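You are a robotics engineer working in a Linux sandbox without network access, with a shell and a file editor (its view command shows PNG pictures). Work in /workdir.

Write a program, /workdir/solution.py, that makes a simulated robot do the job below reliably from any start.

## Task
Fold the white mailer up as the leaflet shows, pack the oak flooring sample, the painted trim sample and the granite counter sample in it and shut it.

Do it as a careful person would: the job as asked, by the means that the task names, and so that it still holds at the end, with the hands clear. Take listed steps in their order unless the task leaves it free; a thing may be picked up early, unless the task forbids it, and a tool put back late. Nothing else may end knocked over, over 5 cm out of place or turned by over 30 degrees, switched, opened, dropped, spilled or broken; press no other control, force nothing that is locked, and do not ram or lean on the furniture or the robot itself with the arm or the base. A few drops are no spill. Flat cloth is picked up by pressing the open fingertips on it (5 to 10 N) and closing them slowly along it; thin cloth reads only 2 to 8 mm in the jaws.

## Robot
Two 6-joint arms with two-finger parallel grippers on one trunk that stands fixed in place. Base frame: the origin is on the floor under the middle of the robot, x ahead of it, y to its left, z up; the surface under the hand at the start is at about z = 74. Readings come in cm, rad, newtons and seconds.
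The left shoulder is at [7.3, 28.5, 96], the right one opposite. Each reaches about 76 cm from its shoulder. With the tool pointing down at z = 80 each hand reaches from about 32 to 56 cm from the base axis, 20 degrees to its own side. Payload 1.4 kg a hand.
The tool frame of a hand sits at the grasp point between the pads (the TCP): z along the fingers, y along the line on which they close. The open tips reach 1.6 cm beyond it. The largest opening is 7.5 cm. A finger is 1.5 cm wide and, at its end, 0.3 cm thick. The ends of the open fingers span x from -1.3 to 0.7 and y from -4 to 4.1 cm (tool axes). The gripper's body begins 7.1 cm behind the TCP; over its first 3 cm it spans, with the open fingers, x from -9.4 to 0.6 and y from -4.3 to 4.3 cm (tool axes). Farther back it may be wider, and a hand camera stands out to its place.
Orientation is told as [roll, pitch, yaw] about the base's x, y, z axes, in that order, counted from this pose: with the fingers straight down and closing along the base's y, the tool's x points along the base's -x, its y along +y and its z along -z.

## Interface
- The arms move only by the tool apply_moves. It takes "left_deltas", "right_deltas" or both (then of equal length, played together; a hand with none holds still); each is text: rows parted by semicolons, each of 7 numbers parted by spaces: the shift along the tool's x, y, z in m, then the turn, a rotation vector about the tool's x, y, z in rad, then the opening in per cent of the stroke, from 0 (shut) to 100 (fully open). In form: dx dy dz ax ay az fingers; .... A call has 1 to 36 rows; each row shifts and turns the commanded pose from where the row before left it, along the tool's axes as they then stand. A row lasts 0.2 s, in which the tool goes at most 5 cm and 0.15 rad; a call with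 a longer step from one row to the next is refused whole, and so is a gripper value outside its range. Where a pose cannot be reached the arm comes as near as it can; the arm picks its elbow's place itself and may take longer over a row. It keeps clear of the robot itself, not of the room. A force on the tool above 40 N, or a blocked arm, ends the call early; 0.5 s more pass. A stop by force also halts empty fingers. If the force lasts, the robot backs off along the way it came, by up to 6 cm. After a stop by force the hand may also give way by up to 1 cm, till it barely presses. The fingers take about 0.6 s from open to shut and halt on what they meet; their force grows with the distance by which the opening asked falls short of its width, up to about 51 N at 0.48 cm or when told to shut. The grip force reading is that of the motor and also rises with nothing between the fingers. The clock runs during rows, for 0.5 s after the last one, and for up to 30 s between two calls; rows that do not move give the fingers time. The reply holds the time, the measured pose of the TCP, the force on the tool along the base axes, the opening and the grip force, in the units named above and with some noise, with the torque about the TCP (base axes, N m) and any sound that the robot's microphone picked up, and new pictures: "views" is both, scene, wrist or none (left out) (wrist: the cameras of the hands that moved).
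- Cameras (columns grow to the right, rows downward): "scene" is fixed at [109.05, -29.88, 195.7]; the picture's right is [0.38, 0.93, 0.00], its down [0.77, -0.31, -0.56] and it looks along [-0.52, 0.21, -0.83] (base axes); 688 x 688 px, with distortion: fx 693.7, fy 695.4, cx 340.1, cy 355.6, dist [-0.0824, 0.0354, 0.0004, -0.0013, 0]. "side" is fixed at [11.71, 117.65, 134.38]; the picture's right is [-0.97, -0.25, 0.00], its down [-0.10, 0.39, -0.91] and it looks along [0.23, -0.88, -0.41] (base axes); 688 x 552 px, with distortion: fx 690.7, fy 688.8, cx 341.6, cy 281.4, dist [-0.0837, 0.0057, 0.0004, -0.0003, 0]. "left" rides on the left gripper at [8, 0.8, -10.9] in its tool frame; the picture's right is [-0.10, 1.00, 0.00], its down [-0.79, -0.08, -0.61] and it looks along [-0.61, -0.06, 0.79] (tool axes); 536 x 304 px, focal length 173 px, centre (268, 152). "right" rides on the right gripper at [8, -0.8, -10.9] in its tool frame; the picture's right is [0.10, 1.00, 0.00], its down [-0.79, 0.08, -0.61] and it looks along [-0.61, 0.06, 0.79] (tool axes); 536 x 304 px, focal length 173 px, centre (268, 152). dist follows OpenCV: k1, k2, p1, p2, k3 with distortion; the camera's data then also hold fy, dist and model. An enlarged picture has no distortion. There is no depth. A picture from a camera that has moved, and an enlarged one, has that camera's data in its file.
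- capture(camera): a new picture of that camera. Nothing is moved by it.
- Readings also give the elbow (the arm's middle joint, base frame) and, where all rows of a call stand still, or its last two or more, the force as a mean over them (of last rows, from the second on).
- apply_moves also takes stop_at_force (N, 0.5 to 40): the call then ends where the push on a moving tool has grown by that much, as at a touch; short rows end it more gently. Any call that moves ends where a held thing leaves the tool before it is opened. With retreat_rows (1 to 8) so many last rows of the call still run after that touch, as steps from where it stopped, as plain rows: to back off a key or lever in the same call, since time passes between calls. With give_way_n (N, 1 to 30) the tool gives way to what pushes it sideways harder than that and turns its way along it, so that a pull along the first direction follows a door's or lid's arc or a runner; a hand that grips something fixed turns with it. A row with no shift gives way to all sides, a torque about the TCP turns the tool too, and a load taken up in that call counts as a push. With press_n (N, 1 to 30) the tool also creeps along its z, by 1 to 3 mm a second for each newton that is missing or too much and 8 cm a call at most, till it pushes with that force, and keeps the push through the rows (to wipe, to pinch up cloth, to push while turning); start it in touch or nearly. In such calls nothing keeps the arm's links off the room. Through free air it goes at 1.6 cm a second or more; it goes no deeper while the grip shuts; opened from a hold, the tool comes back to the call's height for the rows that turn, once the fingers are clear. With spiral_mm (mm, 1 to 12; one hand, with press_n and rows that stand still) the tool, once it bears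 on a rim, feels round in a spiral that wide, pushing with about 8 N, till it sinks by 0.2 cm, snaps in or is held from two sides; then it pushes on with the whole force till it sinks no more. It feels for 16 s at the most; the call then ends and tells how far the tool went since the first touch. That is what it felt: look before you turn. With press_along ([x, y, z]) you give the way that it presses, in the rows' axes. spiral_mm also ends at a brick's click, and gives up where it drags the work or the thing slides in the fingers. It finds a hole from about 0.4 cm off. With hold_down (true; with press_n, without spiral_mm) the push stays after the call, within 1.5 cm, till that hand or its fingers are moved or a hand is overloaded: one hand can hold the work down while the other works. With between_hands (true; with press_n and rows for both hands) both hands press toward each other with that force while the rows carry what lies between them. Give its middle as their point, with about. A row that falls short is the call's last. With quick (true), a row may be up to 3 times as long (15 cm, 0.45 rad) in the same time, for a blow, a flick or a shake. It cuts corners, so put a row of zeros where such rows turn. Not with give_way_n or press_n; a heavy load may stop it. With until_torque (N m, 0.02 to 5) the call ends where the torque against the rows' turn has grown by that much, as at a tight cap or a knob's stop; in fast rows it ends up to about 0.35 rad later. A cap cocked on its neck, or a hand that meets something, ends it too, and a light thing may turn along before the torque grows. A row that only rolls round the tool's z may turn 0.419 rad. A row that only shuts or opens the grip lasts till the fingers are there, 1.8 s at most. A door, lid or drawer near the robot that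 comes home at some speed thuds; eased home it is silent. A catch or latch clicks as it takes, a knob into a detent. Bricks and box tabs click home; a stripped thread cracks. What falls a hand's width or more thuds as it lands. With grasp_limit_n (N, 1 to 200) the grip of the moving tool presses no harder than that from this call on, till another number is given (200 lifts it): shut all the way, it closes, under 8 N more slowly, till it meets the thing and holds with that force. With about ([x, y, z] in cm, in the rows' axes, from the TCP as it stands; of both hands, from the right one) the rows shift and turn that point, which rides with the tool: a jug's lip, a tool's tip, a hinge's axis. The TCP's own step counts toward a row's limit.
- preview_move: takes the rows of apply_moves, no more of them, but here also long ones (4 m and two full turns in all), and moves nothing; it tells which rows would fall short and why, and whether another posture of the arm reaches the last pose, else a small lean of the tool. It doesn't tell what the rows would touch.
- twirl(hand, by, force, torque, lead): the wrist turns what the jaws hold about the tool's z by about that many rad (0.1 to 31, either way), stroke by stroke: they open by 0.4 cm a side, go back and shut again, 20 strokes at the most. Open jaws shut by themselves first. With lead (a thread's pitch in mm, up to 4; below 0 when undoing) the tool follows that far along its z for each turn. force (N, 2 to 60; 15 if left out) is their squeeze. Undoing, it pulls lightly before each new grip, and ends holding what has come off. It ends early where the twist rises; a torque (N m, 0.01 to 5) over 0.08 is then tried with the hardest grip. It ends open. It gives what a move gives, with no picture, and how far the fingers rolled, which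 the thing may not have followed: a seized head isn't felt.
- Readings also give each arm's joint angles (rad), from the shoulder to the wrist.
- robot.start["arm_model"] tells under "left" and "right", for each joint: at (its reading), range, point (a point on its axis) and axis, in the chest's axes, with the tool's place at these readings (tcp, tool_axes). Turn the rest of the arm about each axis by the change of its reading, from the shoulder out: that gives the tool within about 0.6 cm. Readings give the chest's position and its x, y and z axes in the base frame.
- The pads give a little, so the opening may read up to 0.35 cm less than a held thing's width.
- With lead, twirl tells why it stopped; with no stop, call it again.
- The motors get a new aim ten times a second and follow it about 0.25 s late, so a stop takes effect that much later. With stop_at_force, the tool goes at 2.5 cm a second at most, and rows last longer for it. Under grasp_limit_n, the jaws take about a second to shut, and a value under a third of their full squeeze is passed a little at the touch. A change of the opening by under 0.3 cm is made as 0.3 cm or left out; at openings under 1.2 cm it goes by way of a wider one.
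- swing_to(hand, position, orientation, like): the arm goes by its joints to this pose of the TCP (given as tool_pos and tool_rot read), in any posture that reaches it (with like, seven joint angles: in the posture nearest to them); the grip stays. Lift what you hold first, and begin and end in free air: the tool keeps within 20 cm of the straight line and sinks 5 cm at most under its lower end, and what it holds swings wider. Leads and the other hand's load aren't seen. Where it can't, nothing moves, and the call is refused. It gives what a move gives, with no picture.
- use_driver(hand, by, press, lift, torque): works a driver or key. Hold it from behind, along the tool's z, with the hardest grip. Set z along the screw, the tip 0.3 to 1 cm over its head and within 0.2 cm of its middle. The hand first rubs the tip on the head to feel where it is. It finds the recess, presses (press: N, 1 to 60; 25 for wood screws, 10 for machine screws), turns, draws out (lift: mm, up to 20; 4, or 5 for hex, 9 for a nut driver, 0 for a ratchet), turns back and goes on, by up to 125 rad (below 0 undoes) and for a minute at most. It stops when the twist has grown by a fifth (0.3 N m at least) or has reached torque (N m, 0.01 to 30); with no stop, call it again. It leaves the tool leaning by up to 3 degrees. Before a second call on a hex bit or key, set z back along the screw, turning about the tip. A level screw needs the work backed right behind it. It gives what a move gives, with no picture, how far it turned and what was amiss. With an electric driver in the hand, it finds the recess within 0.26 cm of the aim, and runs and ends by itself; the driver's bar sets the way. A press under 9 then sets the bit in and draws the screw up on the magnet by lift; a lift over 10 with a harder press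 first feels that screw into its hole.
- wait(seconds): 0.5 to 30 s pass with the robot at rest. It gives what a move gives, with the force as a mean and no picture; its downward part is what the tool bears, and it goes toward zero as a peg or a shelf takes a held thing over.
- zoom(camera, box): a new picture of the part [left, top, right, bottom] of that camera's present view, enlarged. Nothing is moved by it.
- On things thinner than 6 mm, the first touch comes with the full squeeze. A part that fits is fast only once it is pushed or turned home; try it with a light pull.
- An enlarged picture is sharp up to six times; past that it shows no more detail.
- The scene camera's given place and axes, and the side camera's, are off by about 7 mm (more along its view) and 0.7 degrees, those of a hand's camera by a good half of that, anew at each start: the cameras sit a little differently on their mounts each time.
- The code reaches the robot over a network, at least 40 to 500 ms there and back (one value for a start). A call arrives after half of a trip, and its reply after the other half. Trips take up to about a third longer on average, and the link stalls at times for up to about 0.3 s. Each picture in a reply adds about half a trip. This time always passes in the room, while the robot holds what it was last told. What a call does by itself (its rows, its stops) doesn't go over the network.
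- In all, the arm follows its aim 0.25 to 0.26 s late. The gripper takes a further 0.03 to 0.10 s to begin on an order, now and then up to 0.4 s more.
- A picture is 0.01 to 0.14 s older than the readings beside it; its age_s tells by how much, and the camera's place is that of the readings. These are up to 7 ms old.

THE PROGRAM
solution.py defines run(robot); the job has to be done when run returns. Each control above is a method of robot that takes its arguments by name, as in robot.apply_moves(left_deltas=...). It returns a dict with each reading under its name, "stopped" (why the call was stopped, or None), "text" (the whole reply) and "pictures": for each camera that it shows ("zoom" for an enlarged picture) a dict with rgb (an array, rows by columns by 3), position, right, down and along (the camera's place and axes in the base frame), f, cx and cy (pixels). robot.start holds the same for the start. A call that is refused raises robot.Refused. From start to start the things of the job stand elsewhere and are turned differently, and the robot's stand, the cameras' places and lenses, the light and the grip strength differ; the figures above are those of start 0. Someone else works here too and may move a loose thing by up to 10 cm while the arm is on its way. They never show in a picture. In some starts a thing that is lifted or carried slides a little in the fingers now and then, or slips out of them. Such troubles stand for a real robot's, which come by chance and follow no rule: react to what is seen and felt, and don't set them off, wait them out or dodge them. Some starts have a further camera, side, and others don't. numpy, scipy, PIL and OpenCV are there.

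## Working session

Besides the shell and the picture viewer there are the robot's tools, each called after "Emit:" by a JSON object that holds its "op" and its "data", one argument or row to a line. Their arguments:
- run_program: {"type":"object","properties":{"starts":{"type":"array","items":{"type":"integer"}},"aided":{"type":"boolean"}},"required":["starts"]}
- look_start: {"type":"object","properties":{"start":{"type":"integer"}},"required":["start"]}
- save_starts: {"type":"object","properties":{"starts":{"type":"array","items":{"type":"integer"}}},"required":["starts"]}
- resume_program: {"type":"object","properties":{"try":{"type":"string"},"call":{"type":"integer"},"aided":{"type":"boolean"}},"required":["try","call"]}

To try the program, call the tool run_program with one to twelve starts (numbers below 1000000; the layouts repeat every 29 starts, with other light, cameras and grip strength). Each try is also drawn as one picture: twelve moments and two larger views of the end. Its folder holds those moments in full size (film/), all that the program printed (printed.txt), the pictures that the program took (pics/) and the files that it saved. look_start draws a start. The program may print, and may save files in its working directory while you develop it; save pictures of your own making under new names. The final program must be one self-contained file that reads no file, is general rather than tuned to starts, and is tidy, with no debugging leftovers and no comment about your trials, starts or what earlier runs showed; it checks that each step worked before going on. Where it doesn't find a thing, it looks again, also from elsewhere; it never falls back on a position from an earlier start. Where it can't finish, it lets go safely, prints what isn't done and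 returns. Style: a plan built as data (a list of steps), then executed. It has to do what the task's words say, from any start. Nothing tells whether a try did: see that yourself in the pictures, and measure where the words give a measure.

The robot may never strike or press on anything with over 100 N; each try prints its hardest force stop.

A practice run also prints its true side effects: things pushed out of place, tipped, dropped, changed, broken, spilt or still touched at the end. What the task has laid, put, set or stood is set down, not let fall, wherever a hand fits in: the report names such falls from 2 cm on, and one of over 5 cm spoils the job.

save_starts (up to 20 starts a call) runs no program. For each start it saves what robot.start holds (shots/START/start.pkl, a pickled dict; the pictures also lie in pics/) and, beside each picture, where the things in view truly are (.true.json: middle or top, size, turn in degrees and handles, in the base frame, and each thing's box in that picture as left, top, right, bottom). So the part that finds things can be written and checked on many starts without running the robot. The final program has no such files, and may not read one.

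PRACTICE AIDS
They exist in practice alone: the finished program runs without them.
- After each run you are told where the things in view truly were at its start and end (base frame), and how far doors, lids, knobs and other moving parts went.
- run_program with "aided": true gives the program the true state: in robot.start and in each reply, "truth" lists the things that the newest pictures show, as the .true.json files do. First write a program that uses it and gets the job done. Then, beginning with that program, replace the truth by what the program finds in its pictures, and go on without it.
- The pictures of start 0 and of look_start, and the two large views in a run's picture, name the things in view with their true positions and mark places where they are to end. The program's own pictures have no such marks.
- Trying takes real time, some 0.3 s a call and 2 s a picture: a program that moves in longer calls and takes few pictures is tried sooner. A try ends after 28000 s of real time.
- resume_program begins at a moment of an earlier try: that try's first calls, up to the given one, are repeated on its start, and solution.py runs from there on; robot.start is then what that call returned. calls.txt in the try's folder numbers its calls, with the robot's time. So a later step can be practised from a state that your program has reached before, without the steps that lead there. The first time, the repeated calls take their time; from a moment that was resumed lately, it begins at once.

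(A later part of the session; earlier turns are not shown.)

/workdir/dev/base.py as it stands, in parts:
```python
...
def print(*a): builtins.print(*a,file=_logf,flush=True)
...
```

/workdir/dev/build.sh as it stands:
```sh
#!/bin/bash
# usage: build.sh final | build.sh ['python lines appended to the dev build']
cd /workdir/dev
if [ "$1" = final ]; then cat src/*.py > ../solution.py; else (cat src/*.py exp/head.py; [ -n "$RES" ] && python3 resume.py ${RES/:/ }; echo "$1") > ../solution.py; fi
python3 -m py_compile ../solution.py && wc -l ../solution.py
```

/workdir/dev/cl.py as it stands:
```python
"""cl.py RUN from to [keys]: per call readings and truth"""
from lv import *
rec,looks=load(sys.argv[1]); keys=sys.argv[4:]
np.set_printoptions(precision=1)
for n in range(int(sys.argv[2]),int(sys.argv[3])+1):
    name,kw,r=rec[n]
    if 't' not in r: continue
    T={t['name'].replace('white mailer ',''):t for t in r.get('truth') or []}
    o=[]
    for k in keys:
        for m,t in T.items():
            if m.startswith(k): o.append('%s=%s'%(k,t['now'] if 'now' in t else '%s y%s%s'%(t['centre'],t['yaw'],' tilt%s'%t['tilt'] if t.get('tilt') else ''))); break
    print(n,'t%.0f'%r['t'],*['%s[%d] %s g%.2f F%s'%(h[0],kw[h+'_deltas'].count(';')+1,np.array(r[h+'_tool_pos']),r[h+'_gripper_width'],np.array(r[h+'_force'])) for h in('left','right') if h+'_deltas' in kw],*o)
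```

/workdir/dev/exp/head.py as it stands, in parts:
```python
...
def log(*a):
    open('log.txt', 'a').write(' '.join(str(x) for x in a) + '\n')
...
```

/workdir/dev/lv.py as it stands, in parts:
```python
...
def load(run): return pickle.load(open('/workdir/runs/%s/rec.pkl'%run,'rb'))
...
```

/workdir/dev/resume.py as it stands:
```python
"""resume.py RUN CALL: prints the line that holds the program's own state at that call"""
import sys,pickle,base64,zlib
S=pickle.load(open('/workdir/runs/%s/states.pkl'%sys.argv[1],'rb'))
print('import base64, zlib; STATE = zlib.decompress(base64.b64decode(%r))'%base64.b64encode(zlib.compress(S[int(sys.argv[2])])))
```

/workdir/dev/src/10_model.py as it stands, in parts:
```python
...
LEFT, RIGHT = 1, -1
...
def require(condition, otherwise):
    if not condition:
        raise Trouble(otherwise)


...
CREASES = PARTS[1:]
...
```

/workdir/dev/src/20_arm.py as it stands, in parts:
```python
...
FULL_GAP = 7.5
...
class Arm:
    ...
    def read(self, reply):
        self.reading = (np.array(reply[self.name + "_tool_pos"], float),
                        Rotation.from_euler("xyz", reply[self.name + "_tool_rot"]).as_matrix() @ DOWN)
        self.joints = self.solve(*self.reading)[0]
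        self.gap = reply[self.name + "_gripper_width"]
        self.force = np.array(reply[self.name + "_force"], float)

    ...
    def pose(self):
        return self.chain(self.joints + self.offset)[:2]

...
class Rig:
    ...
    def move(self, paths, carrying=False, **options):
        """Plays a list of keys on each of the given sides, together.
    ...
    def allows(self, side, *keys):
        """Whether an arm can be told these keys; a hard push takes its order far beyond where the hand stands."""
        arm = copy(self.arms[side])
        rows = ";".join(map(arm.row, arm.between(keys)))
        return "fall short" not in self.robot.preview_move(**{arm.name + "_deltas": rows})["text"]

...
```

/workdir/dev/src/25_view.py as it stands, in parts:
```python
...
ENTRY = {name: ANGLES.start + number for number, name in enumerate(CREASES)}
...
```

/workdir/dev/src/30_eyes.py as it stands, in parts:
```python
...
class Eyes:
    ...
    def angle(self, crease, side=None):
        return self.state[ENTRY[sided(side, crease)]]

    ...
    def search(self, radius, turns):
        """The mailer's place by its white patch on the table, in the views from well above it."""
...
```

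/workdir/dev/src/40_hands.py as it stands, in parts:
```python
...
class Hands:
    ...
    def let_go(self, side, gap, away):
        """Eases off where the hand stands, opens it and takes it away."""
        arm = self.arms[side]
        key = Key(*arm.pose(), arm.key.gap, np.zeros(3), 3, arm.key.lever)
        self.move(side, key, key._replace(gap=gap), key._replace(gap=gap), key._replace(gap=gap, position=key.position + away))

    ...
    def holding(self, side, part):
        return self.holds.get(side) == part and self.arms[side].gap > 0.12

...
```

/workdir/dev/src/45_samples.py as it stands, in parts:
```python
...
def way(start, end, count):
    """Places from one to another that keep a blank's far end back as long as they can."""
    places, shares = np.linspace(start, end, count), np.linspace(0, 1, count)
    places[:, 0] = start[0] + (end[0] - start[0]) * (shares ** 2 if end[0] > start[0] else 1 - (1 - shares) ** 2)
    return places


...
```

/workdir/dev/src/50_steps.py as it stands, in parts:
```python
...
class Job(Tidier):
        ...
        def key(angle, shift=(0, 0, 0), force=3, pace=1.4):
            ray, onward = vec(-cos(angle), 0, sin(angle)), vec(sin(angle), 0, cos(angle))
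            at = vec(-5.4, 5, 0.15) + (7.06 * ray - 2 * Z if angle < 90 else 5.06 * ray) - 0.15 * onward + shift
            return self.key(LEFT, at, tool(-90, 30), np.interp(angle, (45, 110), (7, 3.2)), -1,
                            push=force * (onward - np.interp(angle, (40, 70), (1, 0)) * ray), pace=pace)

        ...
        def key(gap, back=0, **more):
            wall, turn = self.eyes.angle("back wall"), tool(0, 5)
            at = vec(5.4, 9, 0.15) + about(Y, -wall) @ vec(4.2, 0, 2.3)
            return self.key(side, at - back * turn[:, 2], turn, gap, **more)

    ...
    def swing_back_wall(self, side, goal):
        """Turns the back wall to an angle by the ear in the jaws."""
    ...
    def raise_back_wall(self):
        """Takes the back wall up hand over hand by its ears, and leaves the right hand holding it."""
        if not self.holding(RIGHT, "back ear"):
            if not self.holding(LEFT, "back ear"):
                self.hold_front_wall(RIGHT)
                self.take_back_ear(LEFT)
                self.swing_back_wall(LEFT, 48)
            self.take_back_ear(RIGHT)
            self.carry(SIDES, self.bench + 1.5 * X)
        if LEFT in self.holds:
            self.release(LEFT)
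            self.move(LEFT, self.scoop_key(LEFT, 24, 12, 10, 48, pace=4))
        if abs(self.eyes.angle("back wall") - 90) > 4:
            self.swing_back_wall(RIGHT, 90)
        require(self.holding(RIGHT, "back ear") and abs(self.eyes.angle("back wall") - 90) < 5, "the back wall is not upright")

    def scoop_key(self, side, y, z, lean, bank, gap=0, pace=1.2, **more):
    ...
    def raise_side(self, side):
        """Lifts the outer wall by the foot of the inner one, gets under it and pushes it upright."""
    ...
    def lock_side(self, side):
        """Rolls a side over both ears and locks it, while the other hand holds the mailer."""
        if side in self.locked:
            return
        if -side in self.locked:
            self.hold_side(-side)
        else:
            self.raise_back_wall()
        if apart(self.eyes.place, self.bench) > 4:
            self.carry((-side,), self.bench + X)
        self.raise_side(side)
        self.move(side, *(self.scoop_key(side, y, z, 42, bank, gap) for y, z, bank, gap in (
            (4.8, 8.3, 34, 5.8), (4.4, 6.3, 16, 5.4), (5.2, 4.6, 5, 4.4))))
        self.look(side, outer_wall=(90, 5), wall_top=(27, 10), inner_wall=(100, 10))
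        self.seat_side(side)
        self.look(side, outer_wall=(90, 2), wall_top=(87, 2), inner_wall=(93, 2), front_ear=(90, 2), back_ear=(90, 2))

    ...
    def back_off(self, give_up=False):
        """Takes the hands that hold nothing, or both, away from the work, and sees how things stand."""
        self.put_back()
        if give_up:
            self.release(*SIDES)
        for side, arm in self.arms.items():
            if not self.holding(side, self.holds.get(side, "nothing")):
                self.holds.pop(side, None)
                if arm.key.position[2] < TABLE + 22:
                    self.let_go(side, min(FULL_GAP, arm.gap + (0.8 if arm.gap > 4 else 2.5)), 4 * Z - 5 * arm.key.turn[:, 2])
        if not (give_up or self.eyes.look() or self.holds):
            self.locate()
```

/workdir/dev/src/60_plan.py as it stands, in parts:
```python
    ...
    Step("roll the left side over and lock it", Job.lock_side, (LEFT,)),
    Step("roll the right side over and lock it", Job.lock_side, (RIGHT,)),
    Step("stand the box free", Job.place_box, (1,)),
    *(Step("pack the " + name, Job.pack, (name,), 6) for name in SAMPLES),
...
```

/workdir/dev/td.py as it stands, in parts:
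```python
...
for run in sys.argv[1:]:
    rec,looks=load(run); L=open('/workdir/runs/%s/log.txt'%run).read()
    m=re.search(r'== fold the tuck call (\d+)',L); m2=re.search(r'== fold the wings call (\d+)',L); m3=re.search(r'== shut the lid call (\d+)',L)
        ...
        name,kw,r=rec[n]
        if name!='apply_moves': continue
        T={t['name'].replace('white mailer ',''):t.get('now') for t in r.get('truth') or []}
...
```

Emit:
{"op": "resume_program", "data": {
  "try": "047_start127",
  "call": 168,
  "aided": true
}}

```text
start 127: the program ran to its end; ended at 316 s after 29 calls; force stops 0; side effects: sample box right back ear is still touched; sample box left inner is still touched; picture: runs/052_start127/film.png
truly, at the start (base frame, cm): white mailer middle [42.4, -3.4, 74.1], turned -101.0 degrees; oak flooring sample middle [57.6, 37.0, 74.8], turned -24.0 degrees; white mailer inside top [42.8, -3.5, 74.3], turned -101.0 degrees; painted trim sample middle [72.7, -24.2, 74.8], turned 117.0 degrees; granite counter sample middle [46.4, -35.5, 74.8], turned -72.0 degrees; white mailer left front ear middle [36.0, 9.5, 74.1], turned to -0.0 degrees (shut 90.0, open 0.0); white mailer front wall middle [33.6, -1.7, 74.1], turned to -0.0 degrees (shut 90.0, open 0.0); white mailer left outer wall middle [44.9, 9.2, 74.1], turned to -0.0 degrees (shut 90.0, open 0.0); white mailer left wall top middle [45.6, 13.0, 74.1], turned to 0.0 degrees (shut 90.0, open 0.0); white mailer right front ear middle [31.5, -12.9, 74.1], turned to -0.0 degrees (shut 90.0, open 0.0); white mailer left inner wall middle [46.4, 16.8, 74.1], turned to 0.0 degrees (shut 90.0, open 0.0); white mailer right outer wall middle [39.9, -16.1, 74.1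], turned to -0.0 degrees (shut 90.0, open 0.0); white mailer right wall top middle [39.1, -19.9, 74.1], turned to 0.0 degrees (shut 90.0, open 0.0); white mailer right inner wall middle [38.4, -23.6, 74.1], turned to 0.0 degrees (shut 90.0, open 0.0); white mailer left back ear middle [53.2, 6.0, 74.1], turned to 0.0 degrees (shut 90.0, open 0.0); white mailer right back ear middle [48.8, -16.3, 74.1], turned to 0.0 degrees (shut 90.0, open 0.0)
truly, at the end (base frame, cm): white mailer middle [39.6, 0.0, 74.3], turned -87.0 degrees; oak flooring sample middle [57.6, 37.0, 74.8], turned -24.0 degrees; painted trim sample middle [58.6, -30.0, 74.8], turned 112.0 degrees; granite counter sample middle [46.4, -35.5, 74.8], turned -72.0 degrees; white mailer right back ear middle [42.9, -8.8, 77.5], turned to 92.8 degrees (shut 90.0, open 0.0); white mailer left wall top middle [38.9, 11.8, 81.6], turned to 4.4 degrees (shut 90.0, open 0.0); white mailer left inner wall middle [38.8, 13.5, 85.0], turned to -12.4 degrees (shut 90.0, open 0.0); white mailer right front ear middle [37.1, -9.5, 77.6], turned to 84.7 degrees (shut 90.0, open 0.0); white mailer left outer wall middle [39.0, 10.5, 77.9], turned to 69.0 degrees (shut 90.0, open 0.0); white mailer right outer wall middle [40.3, -12.9, 74.2], turned to 1.2 degrees (shut 90.0, open 0.0); white mailer left back ear middle [41.9, 9.1, 77.9], turned to 89.2 degrees (shut 90.0, open 0.0); white mailer left front ear middle [36.1, 8.8, 78.0], turned to 88.8 degrees (shut 90.0, open 0.0); white mailer right lid wing middle [45.1, -10.8, 86.4], turned to 0.0 degrees (shut 90.0, open 0.0); white mailer right wall top middle [40.5, -16.8, 74.2], turned to 12.2 degrees (shut 90.0, open 0.0); white mailer left lid wing middle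 [43.9, 10.8, 86.9], turned to 0.5 degrees (shut 90.0, open 0.0); white mailer back wall middle [44.8, 0.2, 77.9], turned to 92.0 degrees (shut 90.0, open 0.0)
truly, parts that move: white mailer left front ear turns from 90 (shut) to 0 (open) degrees: -0 at the start, -0 to 88.9 on the way, 88.8 at the end; white mailer front wall turns from 90 (shut) to 0 (open) degrees: -0 at the start, -0 to 89.7 on the way, 89.7 at the end; white mailer left outer wall turns from 90 (shut) to 0 (open) degrees: -0 at the start, -0 to 69 on the way, 69 at the end; white mailer left wall top turns from 90 (shut) to 0 (open) degrees: 0 at the start, 0 to 13.8 on the way, 4.4 at the end; white mailer right front ear turns from 90 (shut) to 0 (open) degrees: -0 at the start, -0 to 84.7 on the way, 84.7 at the end; white mailer left inner wall turns from 90 (shut) to 0 (open) degrees: 0 at the start, -12.4 to 33.8 on the way, -12.4 at the end; white mailer right outer wall turns from 90 (shut) to 0 (open) degrees: -0 at the start, -0 to 1.2 on the way, 1.2 at the end; white mailer right wall top turns from 90 (shut) to 0 (open) degrees: 0 at the start, 0 to 12.2 on the way, 12.2 at the end
```

```bash
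cd /workdir; cut -c1-190 runs/052_start127/log.txt; ls runs/052_start127; python3 - <<'E'
import cv2,glob,numpy as np
rows=[]
for cam in ('scene','side','left','right'):
    f=sorted(glob.glob('/workdir/runs/052_start127/j_*_%s.png'%cam))
    if f: rows.append(np.hstack([cv2.resize(i,(520,int(520*i.shape[0]/i.shape[1]))) for i in map(cv2.imread,f)]))
cv2.imwrite('/workdir/pics/m.png',np.vstack(rows))
E
```

```text
== roll the left side over and lock it call 0 t288
  L0 c4 t290 reach<raise_side q0.84 [40.  -0.3 -0.6] d [ 0.1 -0.7 -1.6]
      foot [53.2, 10.6, 19.4] tip [ 0.3 13.6  6.5] F [0.4 4.2 1.2] [39.8, 0.0, 74.1]
      (17.5, 5.5, 10, 48) [24.2, 12.0, 27.6] tip [ 0.9 17.5  5.5] F [-1.3 -1.8  2.3] [39.8, 0.0, 74.1]
      (18, 1.3, 10, 50) [23.2, 12.0, 27.7] tip [ 1.1 17.9  1.5] F [0.8 1.4 2.4] [39.8, 0.0, 74.1]
      (15.2, 1, 10, 52) [23.2, 12.0, 27.7] tip [ 0.7 15.1  1. ] F [ 0.7 -0.3  0.7] [39.8, 0.0, 74.1]
      (14.7, 3.7, 16, 56) [34.4, 12.1, 28.6] tip [ 0.7 14.7  3.5] F [ 0.4 -0.9 -1.1] [39.8, 0.0, 74.1]
      (13.6, 6.8, 24, 64, 3) [54.0, 9.4, 19.1] tip [ 0.8 13.8  6.4] F [ 1.8  1.1 -0.5] [39.7, 0.0, 74.2]
      (11.8, 10, 34, 64, 6.4) [69.0, 4.4, -12.3] tip [ 0.6 12.4  8.6] F [ 3.9  2.9 -8.6] [39.6, 0.0, 74.3]
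STOP
END t313 calls 29
calls.txt
film
film.png
j_3_left.png
j_3_right.png
j_3_scene.png
j_3_side.png
j_4_left.png
j_4_right.png
j_4_scene.png
j_4_side.png
j_5_left.png
j_5_right.png
j_5_scene.png
j_5_side.png
log.txt
pics
printed.txt
rec.pkl
solution.py
states.pkl
```

View /workdir/pics/m.png

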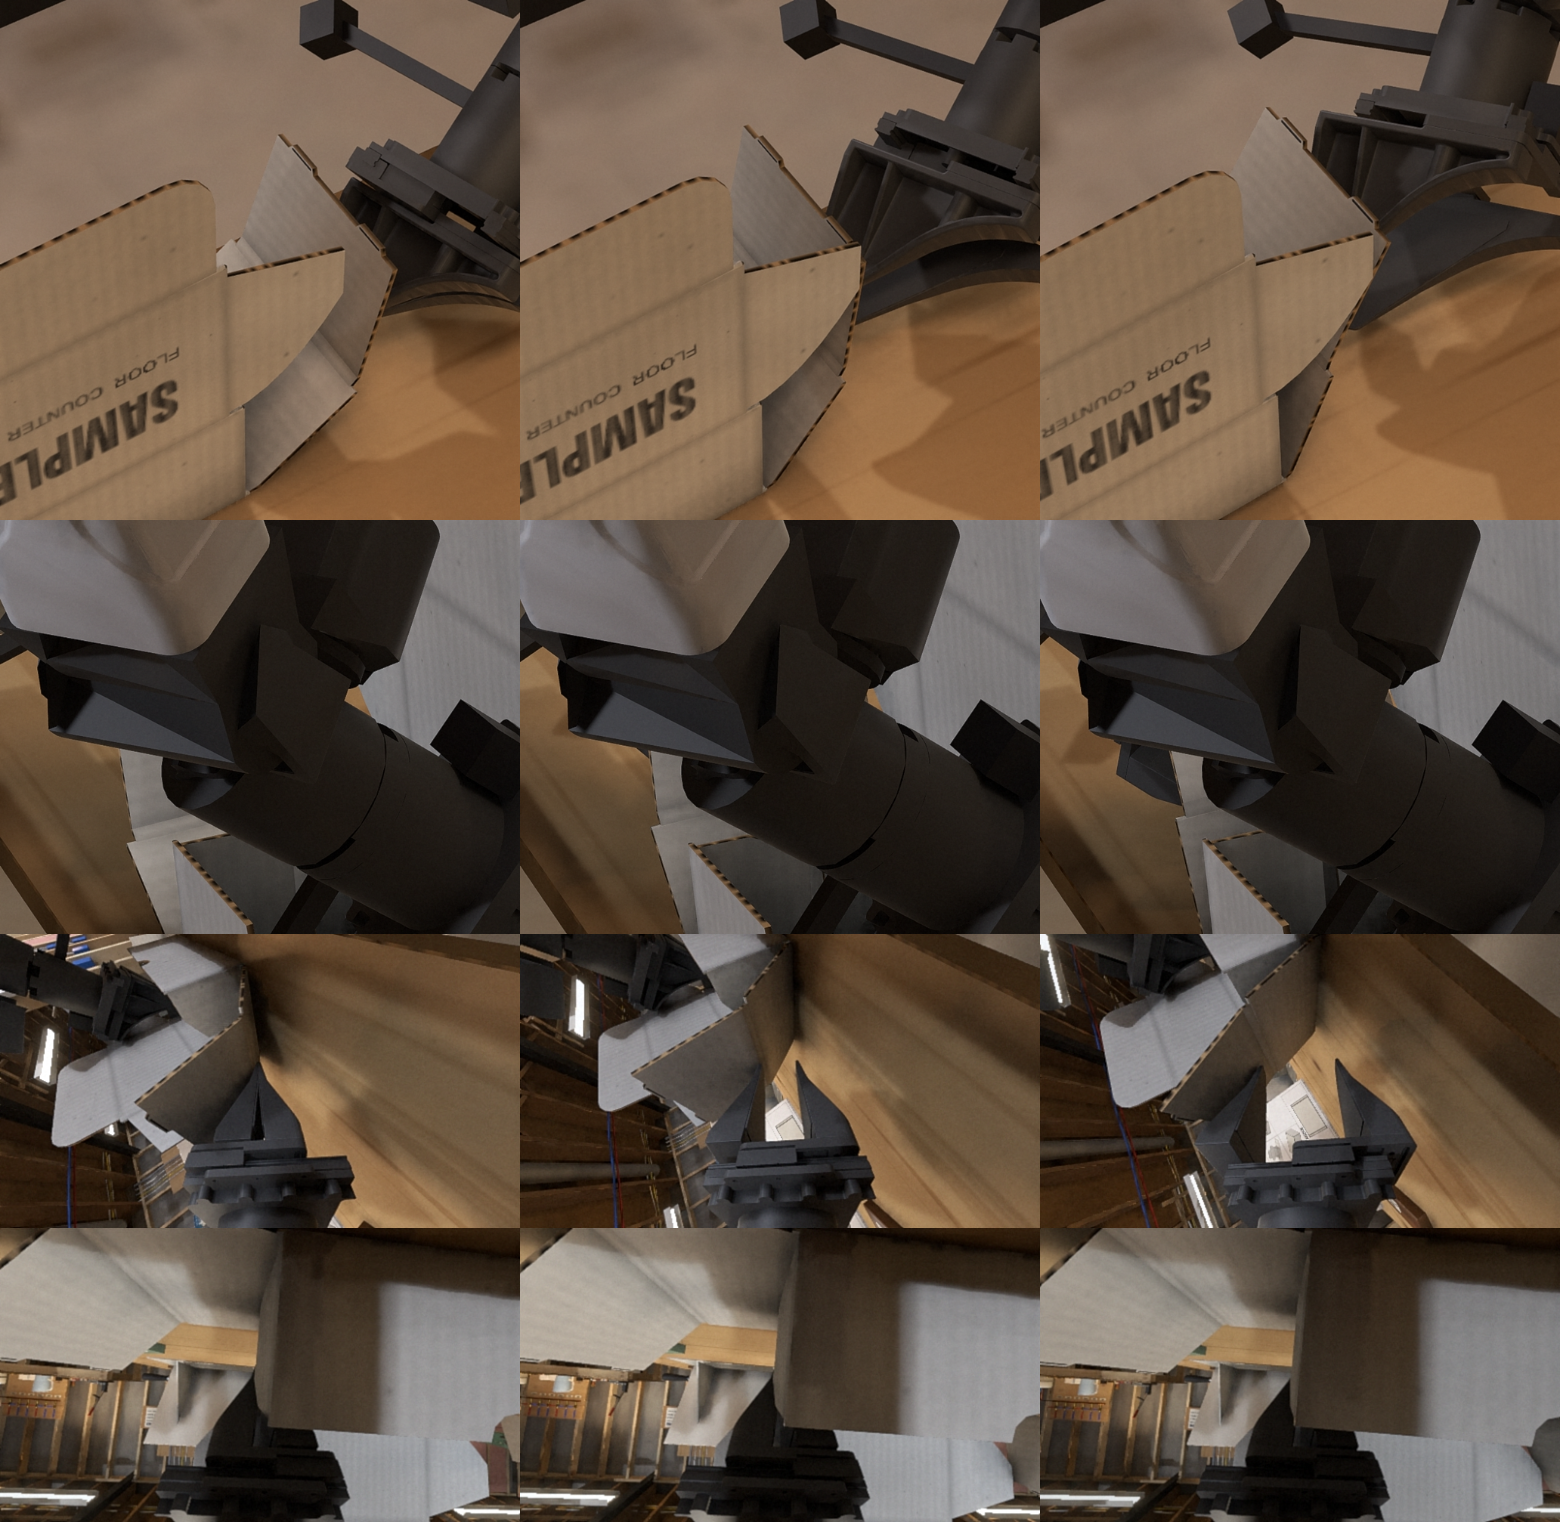

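```bash
cd /workdir/dev; cat > bw.py <<'E'
"""bw.py RUNS: true back wall / lid round the push-ups"""
from lv import *
import re
for run in sys.argv[1:]:
    rec,looks=load(run); L=open('/workdir/runs/%s/log.txt'%run).read()
    m=[re.search(r'== %s call (\d+)'%w,L) for w in ('roll the left side over and lock it','roll the right side over and lock it','stand the box free')]
    if not m[0]: continue
    a=int(m[0].group(1)); b=int(m[1].group(1)) if m[1] else len(rec)-1; c=int(m[2].group(1)) if m[2] else b
    def series(k,lo,hi): return [t['now'] for n in range(lo,hi) for t in rec[n][2].get('truth') or [] if t['name']=='white mailer '+k and rec[n][0]=='apply_moves']
    seen=[l['state'] for l in looks if a<=l['call']<=a+10]
    print(run[-8:],'bw',series('back wall',a-4,a+10)[-4:],'lid',series('lid',a-4,a+10)[-1:],'seen',['%.0f/%.0f'%(s[3+CREASES.index('back wall')] if 0 else s[ENTRY['back wall']],s[ENTRY['lid']]) for s in seen],'calls',b-a,c-b,'| lid',series('lid',b,b+14)[:2])
E
python3 bw.py $(cd ../runs; ls -d 04[567]_start*)
```

```text
start100 bw [45.3, 90.8, 90.8, 90.8] lid [-1.2] seen ['92/-2', '92/-3', '92/-2'] calls 28 25 | lid [-1.1]
start101 bw [47.4, 90.2, 90.3, 90.3] lid [0.2] seen ['92/-3', '92/-3', '93/-3'] calls 24 25 | lid [0.2]
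start102 bw [44.3, 89.9, 89.9, 90.0] lid [0.0] seen ['91/-2', '92/-3', '92/-2'] calls 45 29 | lid [0.0]
start103 bw [46.9, 89.4, 89.4, 89.5] lid [0.0] seen ['91/-3', '91/-2', '91/-2'] calls 29 33 | lid [0.0]
start104 bw [46.1, 89.9, 89.9, 89.9] lid [0.0] seen ['92/-3', '92/-3', '92/-2'] calls 28 29 | lid [0.1]
start105 bw [46.0, 89.8, 89.8, 89.9] lid [0.0] seen ['91/-1', '91/-2', '91/-2'] calls 32 25 | lid [0.4]
start107 bw [46.8, 90.4, 90.4, 90.5] lid [0.0] seen ['91/-0', '91/-1', '91/0'] calls 32 25 | lid [0.0]Traceback (most recent call last):
  File "/workdir/dev/bw.py", line 11, in <module>
    print(run[-8:],'bw',series('back wall',a-4,a+10)[-4:],'lid',series('lid',a-4,a+10)[-1:],'seen',['%.0f/%.0f'%(s[3+CREASES.index('back wall')] if 0 else s[ENTRY['back wall']],s[ENTRY['lid']]) for s in seen],'calls',b-a,c-b,'| lid',series('lid',b,b+14)[:2])
                                                                                                                                                                                                                                         ~~~~~~^^^^^^^^^^^^^^
  File "/workdir/dev/bw.py", line 9, in series
    def series(k,lo,hi): return [t['now'] for n in range(lo,hi) for t in rec[n][2].get('truth') or [] if t['name']=='white mailer '+k and rec[n][0]=='apply_moves']
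                                                                         ~~~^^^
IndexError: list index out of range
```

```bash
cd /workdir/dev; sed -i 's/range(lo,hi) for t/range(lo,min(hi,len(rec))) for t/' bw.py; python3 bw.py $(cd ../runs; ls -d 04[567]_start*) | tail -n +8 | sed 's/start//; s/seen//' | tr -d "'"
```

```text
108 bw [46.9, 89.8, 89.9, 90.0] lid [0.2]  [91/-2, 91/-1, 90/0] calls 152 0 | lid [0.2]
_87 bw [46.1, 89.0, 89.0, 89.1] lid [0.2]  [91/-2, 91/-2, 90/-1] calls 28 26 | lid [0.2]
_89 bw [46.6, 89.9, 89.9, 89.9] lid [0.2]  [91/-2, 91/-2, 91/-2] calls 24 26 | lid [0.2]
_91 bw [91.7, 91.7, 91.8, 92.6] lid [0.2]  [92/0, 91/0, 91/0] calls 31 0 | lid []
109 bw [46.5, 89.6, 89.6, 89.6] lid [0.2]  [90/-1, 90/-1, 90/-1] calls 32 26 | lid [0.5]
110 bw [46.8, 90.5, 90.5, 90.6] lid [0.0]  [91/-0, 91/-0, 91/-0] calls 24 25 | lid [0.0]
111 bw [46.7, 90.2, 90.2, 90.3] lid [0.0]  [92/-2, 91/-1, 91/-0] calls 29 26 | lid [0.0]
112 bw [46.7, 88.8, 88.8, 88.9] lid [0.0]  [91/-3, 91/-2, 91/-2] calls 28 29 | lid [0.3]
113 bw [46.2, 90.6, 90.6, 90.7] lid [0.1]  [92/-2, 92/-2, 92/-2] calls 28 29 | lid [0.1]
114 bw [47.0, 89.7, 89.7, 89.8] lid [0.0]  [90/-1, 90/-1, 90/0] calls 24 25 | lid [0.0]
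115 bw [46.6, 90.4, 90.5, 90.5] lid [0.2]  [90/-0, 90/-0, 90/-0] calls 28 29 | lid [0.2]
116 bw [44.2, 90.9, 90.9, 90.9] lid [0.1]  [91/-0, 91/-1, 91/-1] calls 24 52 | lid [0.1]
117 bw [45.7, 90.1, 90.1, 90.1] lid [0.5]  [92/-2, 92/-2, 91/-2] calls 24 34 | lid [0.5]
118 bw [46.0, 90.8, 90.9, 90.9] lid [0.1]  [91/-1, 91/-1, 91/-0] calls 32 25 | lid [0.1]
_87 bw [46.2, 89.1, 89.1, 89.1] lid [0.2]  [91/-3, 91/-3, 91/-2] calls 24 26 | lid [0.3]
_91 bw [45.5, 91.2, 91.2, 91.3] lid [0.3]  [91/-0, 91/-1, 91/-0] calls 28 44 | lid [-0.7]
119 bw [45.7, 90.1, 90.1, 90.2] lid [0.5]  [92/-2, 92/-2, 92/-2] calls 25 29 | lid [0.5]
120 bw [46.4, 91.5, 91.5, 91.5] lid [0.1]  [93/-2, 93/-2, 93/-1] calls 28 30 | lid [-1.3]
121 bw [47.0, 89.4, 89.4, 89.4] lid [0.0]  [92/-3, 91/-3, 91/-1] calls 24 33 | lid [0.0]
122 bw [46.3, 90.8, 90.8, 90.9] lid [0.0]  [92/-2, 92/-2, 92/-1] calls 25 29 | lid [0.0, -1.4]
123 bw [45.7, 90.6, 90.6, 90.7] lid [0.3]  [90/0, 90/0, 90/1] calls 25 29 | lid [0.3]
124 bw [46.3, 89.6, 89.6, 89.7] lid [0.1]  [91/-2, 91/-2, 91/-2] calls 25 25 | lid [0.1]
125 bw [46.7, 89.7, 89.7, 89.8] lid [0.1]  [90/-0, 90/-0, 90/1] calls 28 30 | lid [0.1]
126 bw [46.4, 90.0, 90.0, 90.0] lid [0.0]  [92/-2, 92/-3, 92/-2] calls 32 29 | lid [0.0]
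127 bw [91.8, 91.8, 91.9, 92.6] lid [0.0]  [92/-1, 91/-0, 91/1] calls 31 0 | lid []
128 bw [46.7, 90.0, 90.0, 90.1] lid [0.0]  [90/-1, 91/-1, 90/-0] calls 28 30 | lid [0.0]
129 bw [45.5, 89.8, 89.8, 89.8] lid [-0.9]  [92/-3, 92/-3, 92/-3] calls 25 29 | lid [-0.9]
130 bw [46.3, 89.6, 89.6, 89.6] lid [0.1]  [92/-3, 92/-3, 92/-4] calls 24 33 | lid [0.1]
```

```bash
cd /workdir/dev; python3 - <<'E'
p='src/50_steps.py'; s=open(p).read()
def rep(a,b):
    global s
    assert s.count(a)==1,a; s=s.replace(a,b)
rep('''        """Takes the back wall up hand over hand by its ears, and leaves the right hand holding it."""''',
'''        """Takes the back wall up hand over hand by its ears, and leaves the right hand holding it.

        It is held a little short of upright, which keeps the lid's wing out of the rising side's way.
        """''')
rep('''        if abs(self.eyes.angle("back wall") - 90) > 4:
            self.swing_back_wall(RIGHT, 90)
        require(self.holding(RIGHT, "back ear") and abs(self.eyes.angle("back wall") - 90) < 5, "the back wall is not upright")
''','''        if abs(self.eyes.angle("back wall") - 86.5) > 3:
            self.swing_back_wall(RIGHT, 86)
        require(self.holding(RIGHT, "back ear") and abs(self.eyes.angle("back wall") - 86.5) < 4, "the back wall is not up")
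''')
rep('''        self.raise_side(side)
        self.move(side, *(self.scoop''','''        self.raise_side(side)
        if not self.locked:
            self.swing_back_wall(RIGHT, self.eyes.angle("back wall") + 3.7)
        self.move(side, *(self.scoop''')
rep('''                    self.let_go(side, min(FULL_GAP, arm.gap + (0.8 if arm.gap > 4 else 2.5)), 4 * Z - 5 * arm.key.turn[:, 2])
''','''                    away = 4 * Z - 5 * arm.key.turn[:, 2]
                    if not self.rig.allows(side, arm.key._replace(position=arm.pose()[0] + away, push=np.zeros(3))):
                        away = away * (0, 1, 1) + 2 * X
                    self.let_go(side, min(FULL_GAP, arm.gap + (0.8 if arm.gap > 4 else 2.5)), away)
''')
open(p,'w').write(s)
E
RES=047_start127:168 ./build.sh "STOP='stand the box'"
```

```text
1956 ../solution.py
```

Emit:
{"op": "resume_program", "data": {
  "try": "047_start127",
  "call": 168,
  "aided": true
}}

```text
start 127: the program ran to its end; ended at 376 s after 59 calls; force stops 0; side effects: sample box right side is still touched; sample box right inner is still touched; sample box left side is still touched; sample box left inner is still touched; sample box right roll is still touched; sample box left roll is still touched; picture: runs/053_start127/film.png
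truly, at the start (base frame, cm): white mailer middle [42.4, -3.4, 74.1], turned -101.0 degrees; oak flooring sample middle [57.6, 37.0, 74.8], turned -24.0 degrees; white mailer inside top [42.8, -3.5, 74.3], turned -101.0 degrees; painted trim sample middle [72.7, -24.2, 74.8], turned 117.0 degrees; granite counter sample middle [46.4, -35.5, 74.8], turned -72.0 degrees; white mailer left front ear middle [36.0, 9.5, 74.1], turned to -0.0 degrees (shut 90.0, open 0.0); white mailer front wall middle [33.6, -1.7, 74.1], turned to -0.0 degrees (shut 90.0, open 0.0); white mailer left outer wall middle [44.9, 9.2, 74.1], turned to -0.0 degrees (shut 90.0, open 0.0); white mailer left wall top middle [45.6, 13.0, 74.1], turned to 0.0 degrees (shut 90.0, open 0.0); white mailer right front ear middle [31.5, -12.9, 74.1], turned to -0.0 degrees (shut 90.0, open 0.0); white mailer left inner wall middle [46.4, 16.8, 74.1], turned to 0.0 degrees (shut 90.0, open 0.0); white mailer right outer wall middle [39.9, -16.1, 74.1], turned to -0.0 degrees (shut 90.0, open 0.0); white mailer right wall top middle [39.1, -19.9, 74.1], turned to 0.0 degrees (shut 90.0, open 0.0); white mailer right inner wall middle [38.4, -23.6, 74.1], turned to 0.0 degrees (shut 90.0, open 0.0); white mailer left back ear middle [53.2, 6.0, 74.1], turned to 0.0 degrees (shut 90.0, open 0.0); white mailer right back ear middle [48.8, -16.3, 74.1], turned to 0.0 degrees (shut 90.0, open 0.0)
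truly, at the end (base frame, cm): white mailer middle [39.9, 0.0, 74.1], turned -88.0 degrees; oak flooring sample middle [57.6, 37.0, 74.8], turned -24.0 degrees; painted trim sample middle [58.6, -30.0, 74.8], turned 112.0 degrees; granite counter sample middle [46.4, -35.5, 74.8], turned -72.0 degrees; white mailer left outer wall middle [39.5, 9.4, 77.7], turned to 89.7 degrees (shut 90.0, open 0.0); white mailer left inner wall middle [39.6, 8.7, 77.8], turned to 90.4 degrees (shut 90.0, open 0.0); white mailer right outer wall middle [40.3, -9.3, 77.7], turned to 90.3 degrees (shut 90.0, open 0.0); white mailer right inner wall middle [40.3, -8.6, 77.7], turned to 89.2 degrees (shut 90.0, open 0.0); white mailer right back ear middle [43.3, -8.8, 77.6], turned to 89.8 degrees (shut 90.0, open 0.0); white mailer left back ear middle [42.6, 9.2, 77.6], turned to 89.5 degrees (shut 90.0, open 0.0); white mailer left front ear middle [36.5, 8.9, 77.6], turned to 89.5 degrees (shut 90.0, open 0.0); white mailer right front ear middle [37.3, -9.1, 77.6], turned to 89.8 degrees (shut 90.0, open 0.0); white mailer left wall top middle [39.6, 9.0, 81.3], turned to 90.0 degrees (shut 90.0, open 0.0); white mailer back wall middle [45.4, 0.3, 77.7], turned to 89.2 degrees (shut 90.0, open 0.0); white mailer left lid wing middle [45.1, 11.1, 86.4], turned to 0.9 degrees (shut 90.0, open 0.0); white mailer right lid wing middle [46.1, -10.5, 86.4], turned to -1.3 degrees (shut 90.0, open 0.0)
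truly, parts that move: white mailer left front ear turns from 90 (shut) to 0 (open) degrees: -0 at the start, -0 to 90 on the way, 89.5 at the end; white mailer front wall turns from 90 (shut) to 0 (open) degrees: -0 at the start, -0 to 89.8 on the way, 89.8 at the end; white mailer left outer wall turns from 90 (shut) to 0 (open) degrees: -0 at the start, -0 to 90.4 on the way, 89.7 at the end; white mailer left wall top turns from 90 (shut) to 0 (open) degrees: 0 at the start, 0 to 90 on the way, 90 at the end; white mailer right front ear turns from 90 (shut) to 0 (open) degrees: -0 at the start, -0 to 90 on the way, 89.8 at the end; white mailer left inner wall turns from 90 (shut) to 0 (open) degrees: 0 at the start, 0 to 127.4 on the way, 90.4 at the end; white mailer right outer wall turns from 90 (shut) to 0 (open) degrees: -0 at the start, -1.1 to 90.4 on the way, 90.3 at the end; white mailer right wall top turns from 90 (shut) to 0 (open) degrees: 0 at the start, 0 to 91.2 on the way, 91.2 at the end
```

```bash
cd /workdir; cut -c1-190 runs/053_start127/log.txt; cd dev; python3 cl.py 053_start127 1 40 "back wall" "lid" "left outer" "left wall top" "left inner" | cut -c1-200
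```

```text
== roll the left side over and lock it call 0 t288
  L0 c4 t289 swing_back_wall<raise_back_wall q0.84 [40.  -0.2 -0.3] d [ 0.1 -0.6 -1.3] bw=85(86) liw=35(34)
  L1 c8 t293 reach<raise_side q0.85 [40.  -0.3 -0.5] d [ 0.1 -0.7 -1.5]
  L2 c12 t302 raise_side<lock_side q0.87 [39.9 -0.6  0.3] d [ 0.1 -0.7 -1.7] low=24(24)
  L3 c16 t308 raise_side<lock_side q0.83 [39.9 -0.6  0.7] d [ 0.1 -0.8 -1.3] low=86(85) lwt=24(20) liw=41(45)
  L4 c20 t311 swing_back_wall<lock_side q0.81 [39.9 -0.6  0.6] d [ 0.1 -0.8 -1.4] lfe=84(89)
  L5 c24 t316 lock_side q0.88 [39.9 -0.7  0.8] d [ 0.1 -0.7 -1.2] lwt=26(34) liw=100(94)
     call 26 every row is in reach
     call 29 heard: click, click
  L6 c33 t331 lock_side q0.90 [39.9 -0.8  0.7] d [ 0.1 -0.8 -1.3] lfe=90(90) lwt=87(90) liw=93(91)
== roll the right side over and lock it call 33 t331
  L7 c38 t340 reach<raise_side q0.84 [39.9 -0.7  0.5] d [ 0.1 -0.7 -1.5]
  L8 c42 t349 raise_side<lock_side q0.86 [40.  -0.8  0.8] d [ 0.1 -0.8 -1.2] row=23(25) rwt=26(14)
  L9 c46 t355 raise_side<lock_side q0.84 [39.9 -0.8  0.7] d [-0.  -0.8 -1.3] row=83(83) rwt=34(20) riw=38(51)
  L10 c50 t359 lock_side q0.87 [39.9 -0.8  0.9] d [ 0.  -0.8 -1.1] row=91(90) rwt=27(32) riw=100(95)
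     call 52 every row is in reach
     call 55 heard: click, click
  L11 c59 t374 lock_side q0.85 [39.9 -0.8  1. ] d [ 0.  -0.8 -1. ] rwt=87(91) riw=93(89)
STOP
END t374 calls 59
1 t289 r[2] [42.3 -8.3 79.4] g0.20 F[-1.9 -2.   3.5] back wall=86.0 lid=0.0 left wall top=13.8 left inner=33.8
5 t293 l[8] [40.  25.8 78.6] g0.00 F[-0.6  0.1  0.8] back wall=86.0 lid=0.0 left outer=-0.0 left wall top=13.8 left inner=33.8
9 t302 l[31] [40.5 19.5 76.3] g0.00 F[-3.7 -2.8  3.3] back wall=86.0 left outer=24.1 left wall top=15.0 left inner=34.2
13 t308 l[16] [40.1  9.3 82.1] g6.36 F[-0.2  1.3 -5.1] back wall=85.9 left outer=85.3 left wall top=20.3 left inner=44.6
17 t311 r[2] [41.9 -8.2 79.3] g0.20 F[ 1.4 -1.   5.1] back wall=89.9 left outer=85.4 left wall top=20.3 left inner=44.5
21 t316 l[8] [40.3  7.7 79.5] g4.37 F[-1.5  2.1  2.9] back wall=90.0 left outer=90.3 left wall top=34.6 left inner=94.5
25 t319 l[3] [40.5  8.8 76.9] g2.46 F[-0.8  1.8  8. ] back wall=90.0 left outer=90.3 left wall top=35.7 left inner=127.4
27 t322 l[7] [40.4  9.4 76.8] g0.82 F[-0.4  0.2  3.9] back wall=90.0 left outer=90.4 left wall top=57.1 left inner=122.4
28 t325 l[12] [39.9 10.  75.9] g0.94 F[-0.3 -0.9 28. ] back wall=90.0 left outer=89.8 left wall top=75.1 left inner=105.1
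29 t327 l[4] [39.9  9.8 75.8] g1.44 F[-0.2  0.4 28.3] back wall=90.0 left outer=90.1 left wall top=89.1 left inner=91.1
30 t331 l[11] [40.5  9.6 76.4] g0.90 F[-3.7  0.9 12.2] back wall=90.0 left outer=90.0 left wall top=89.8 left inner=90.6
34 t335 r[8] [40.8 -8.4 85.2] g3.00 F[-1.  -1.4 -2.4] back wall=90.2 lid=0.0 left outer=90.0 left wall top=89.8 left inner=90.6
35 t340 r[19] [ 40.7 -24.9  78.6] g0.00 F[-4.   2.5  2.6] back wall=88.5 lid=-1.4 left outer=90.0 left wall top=89.9 left inner=90.5
39 t349 r[31] [ 41.2 -18.9  76.8] g0.00 F[-1.2  0.4  1.1] back wall=88.5 left outer=89.7 left wall top=89.9 left inner=90.5
```

```bash
cd /workdir/dev; cp -r src ../bak/src_054; ./build.sh "TRIES=5"
```

```text
1955 ../solution.py
```

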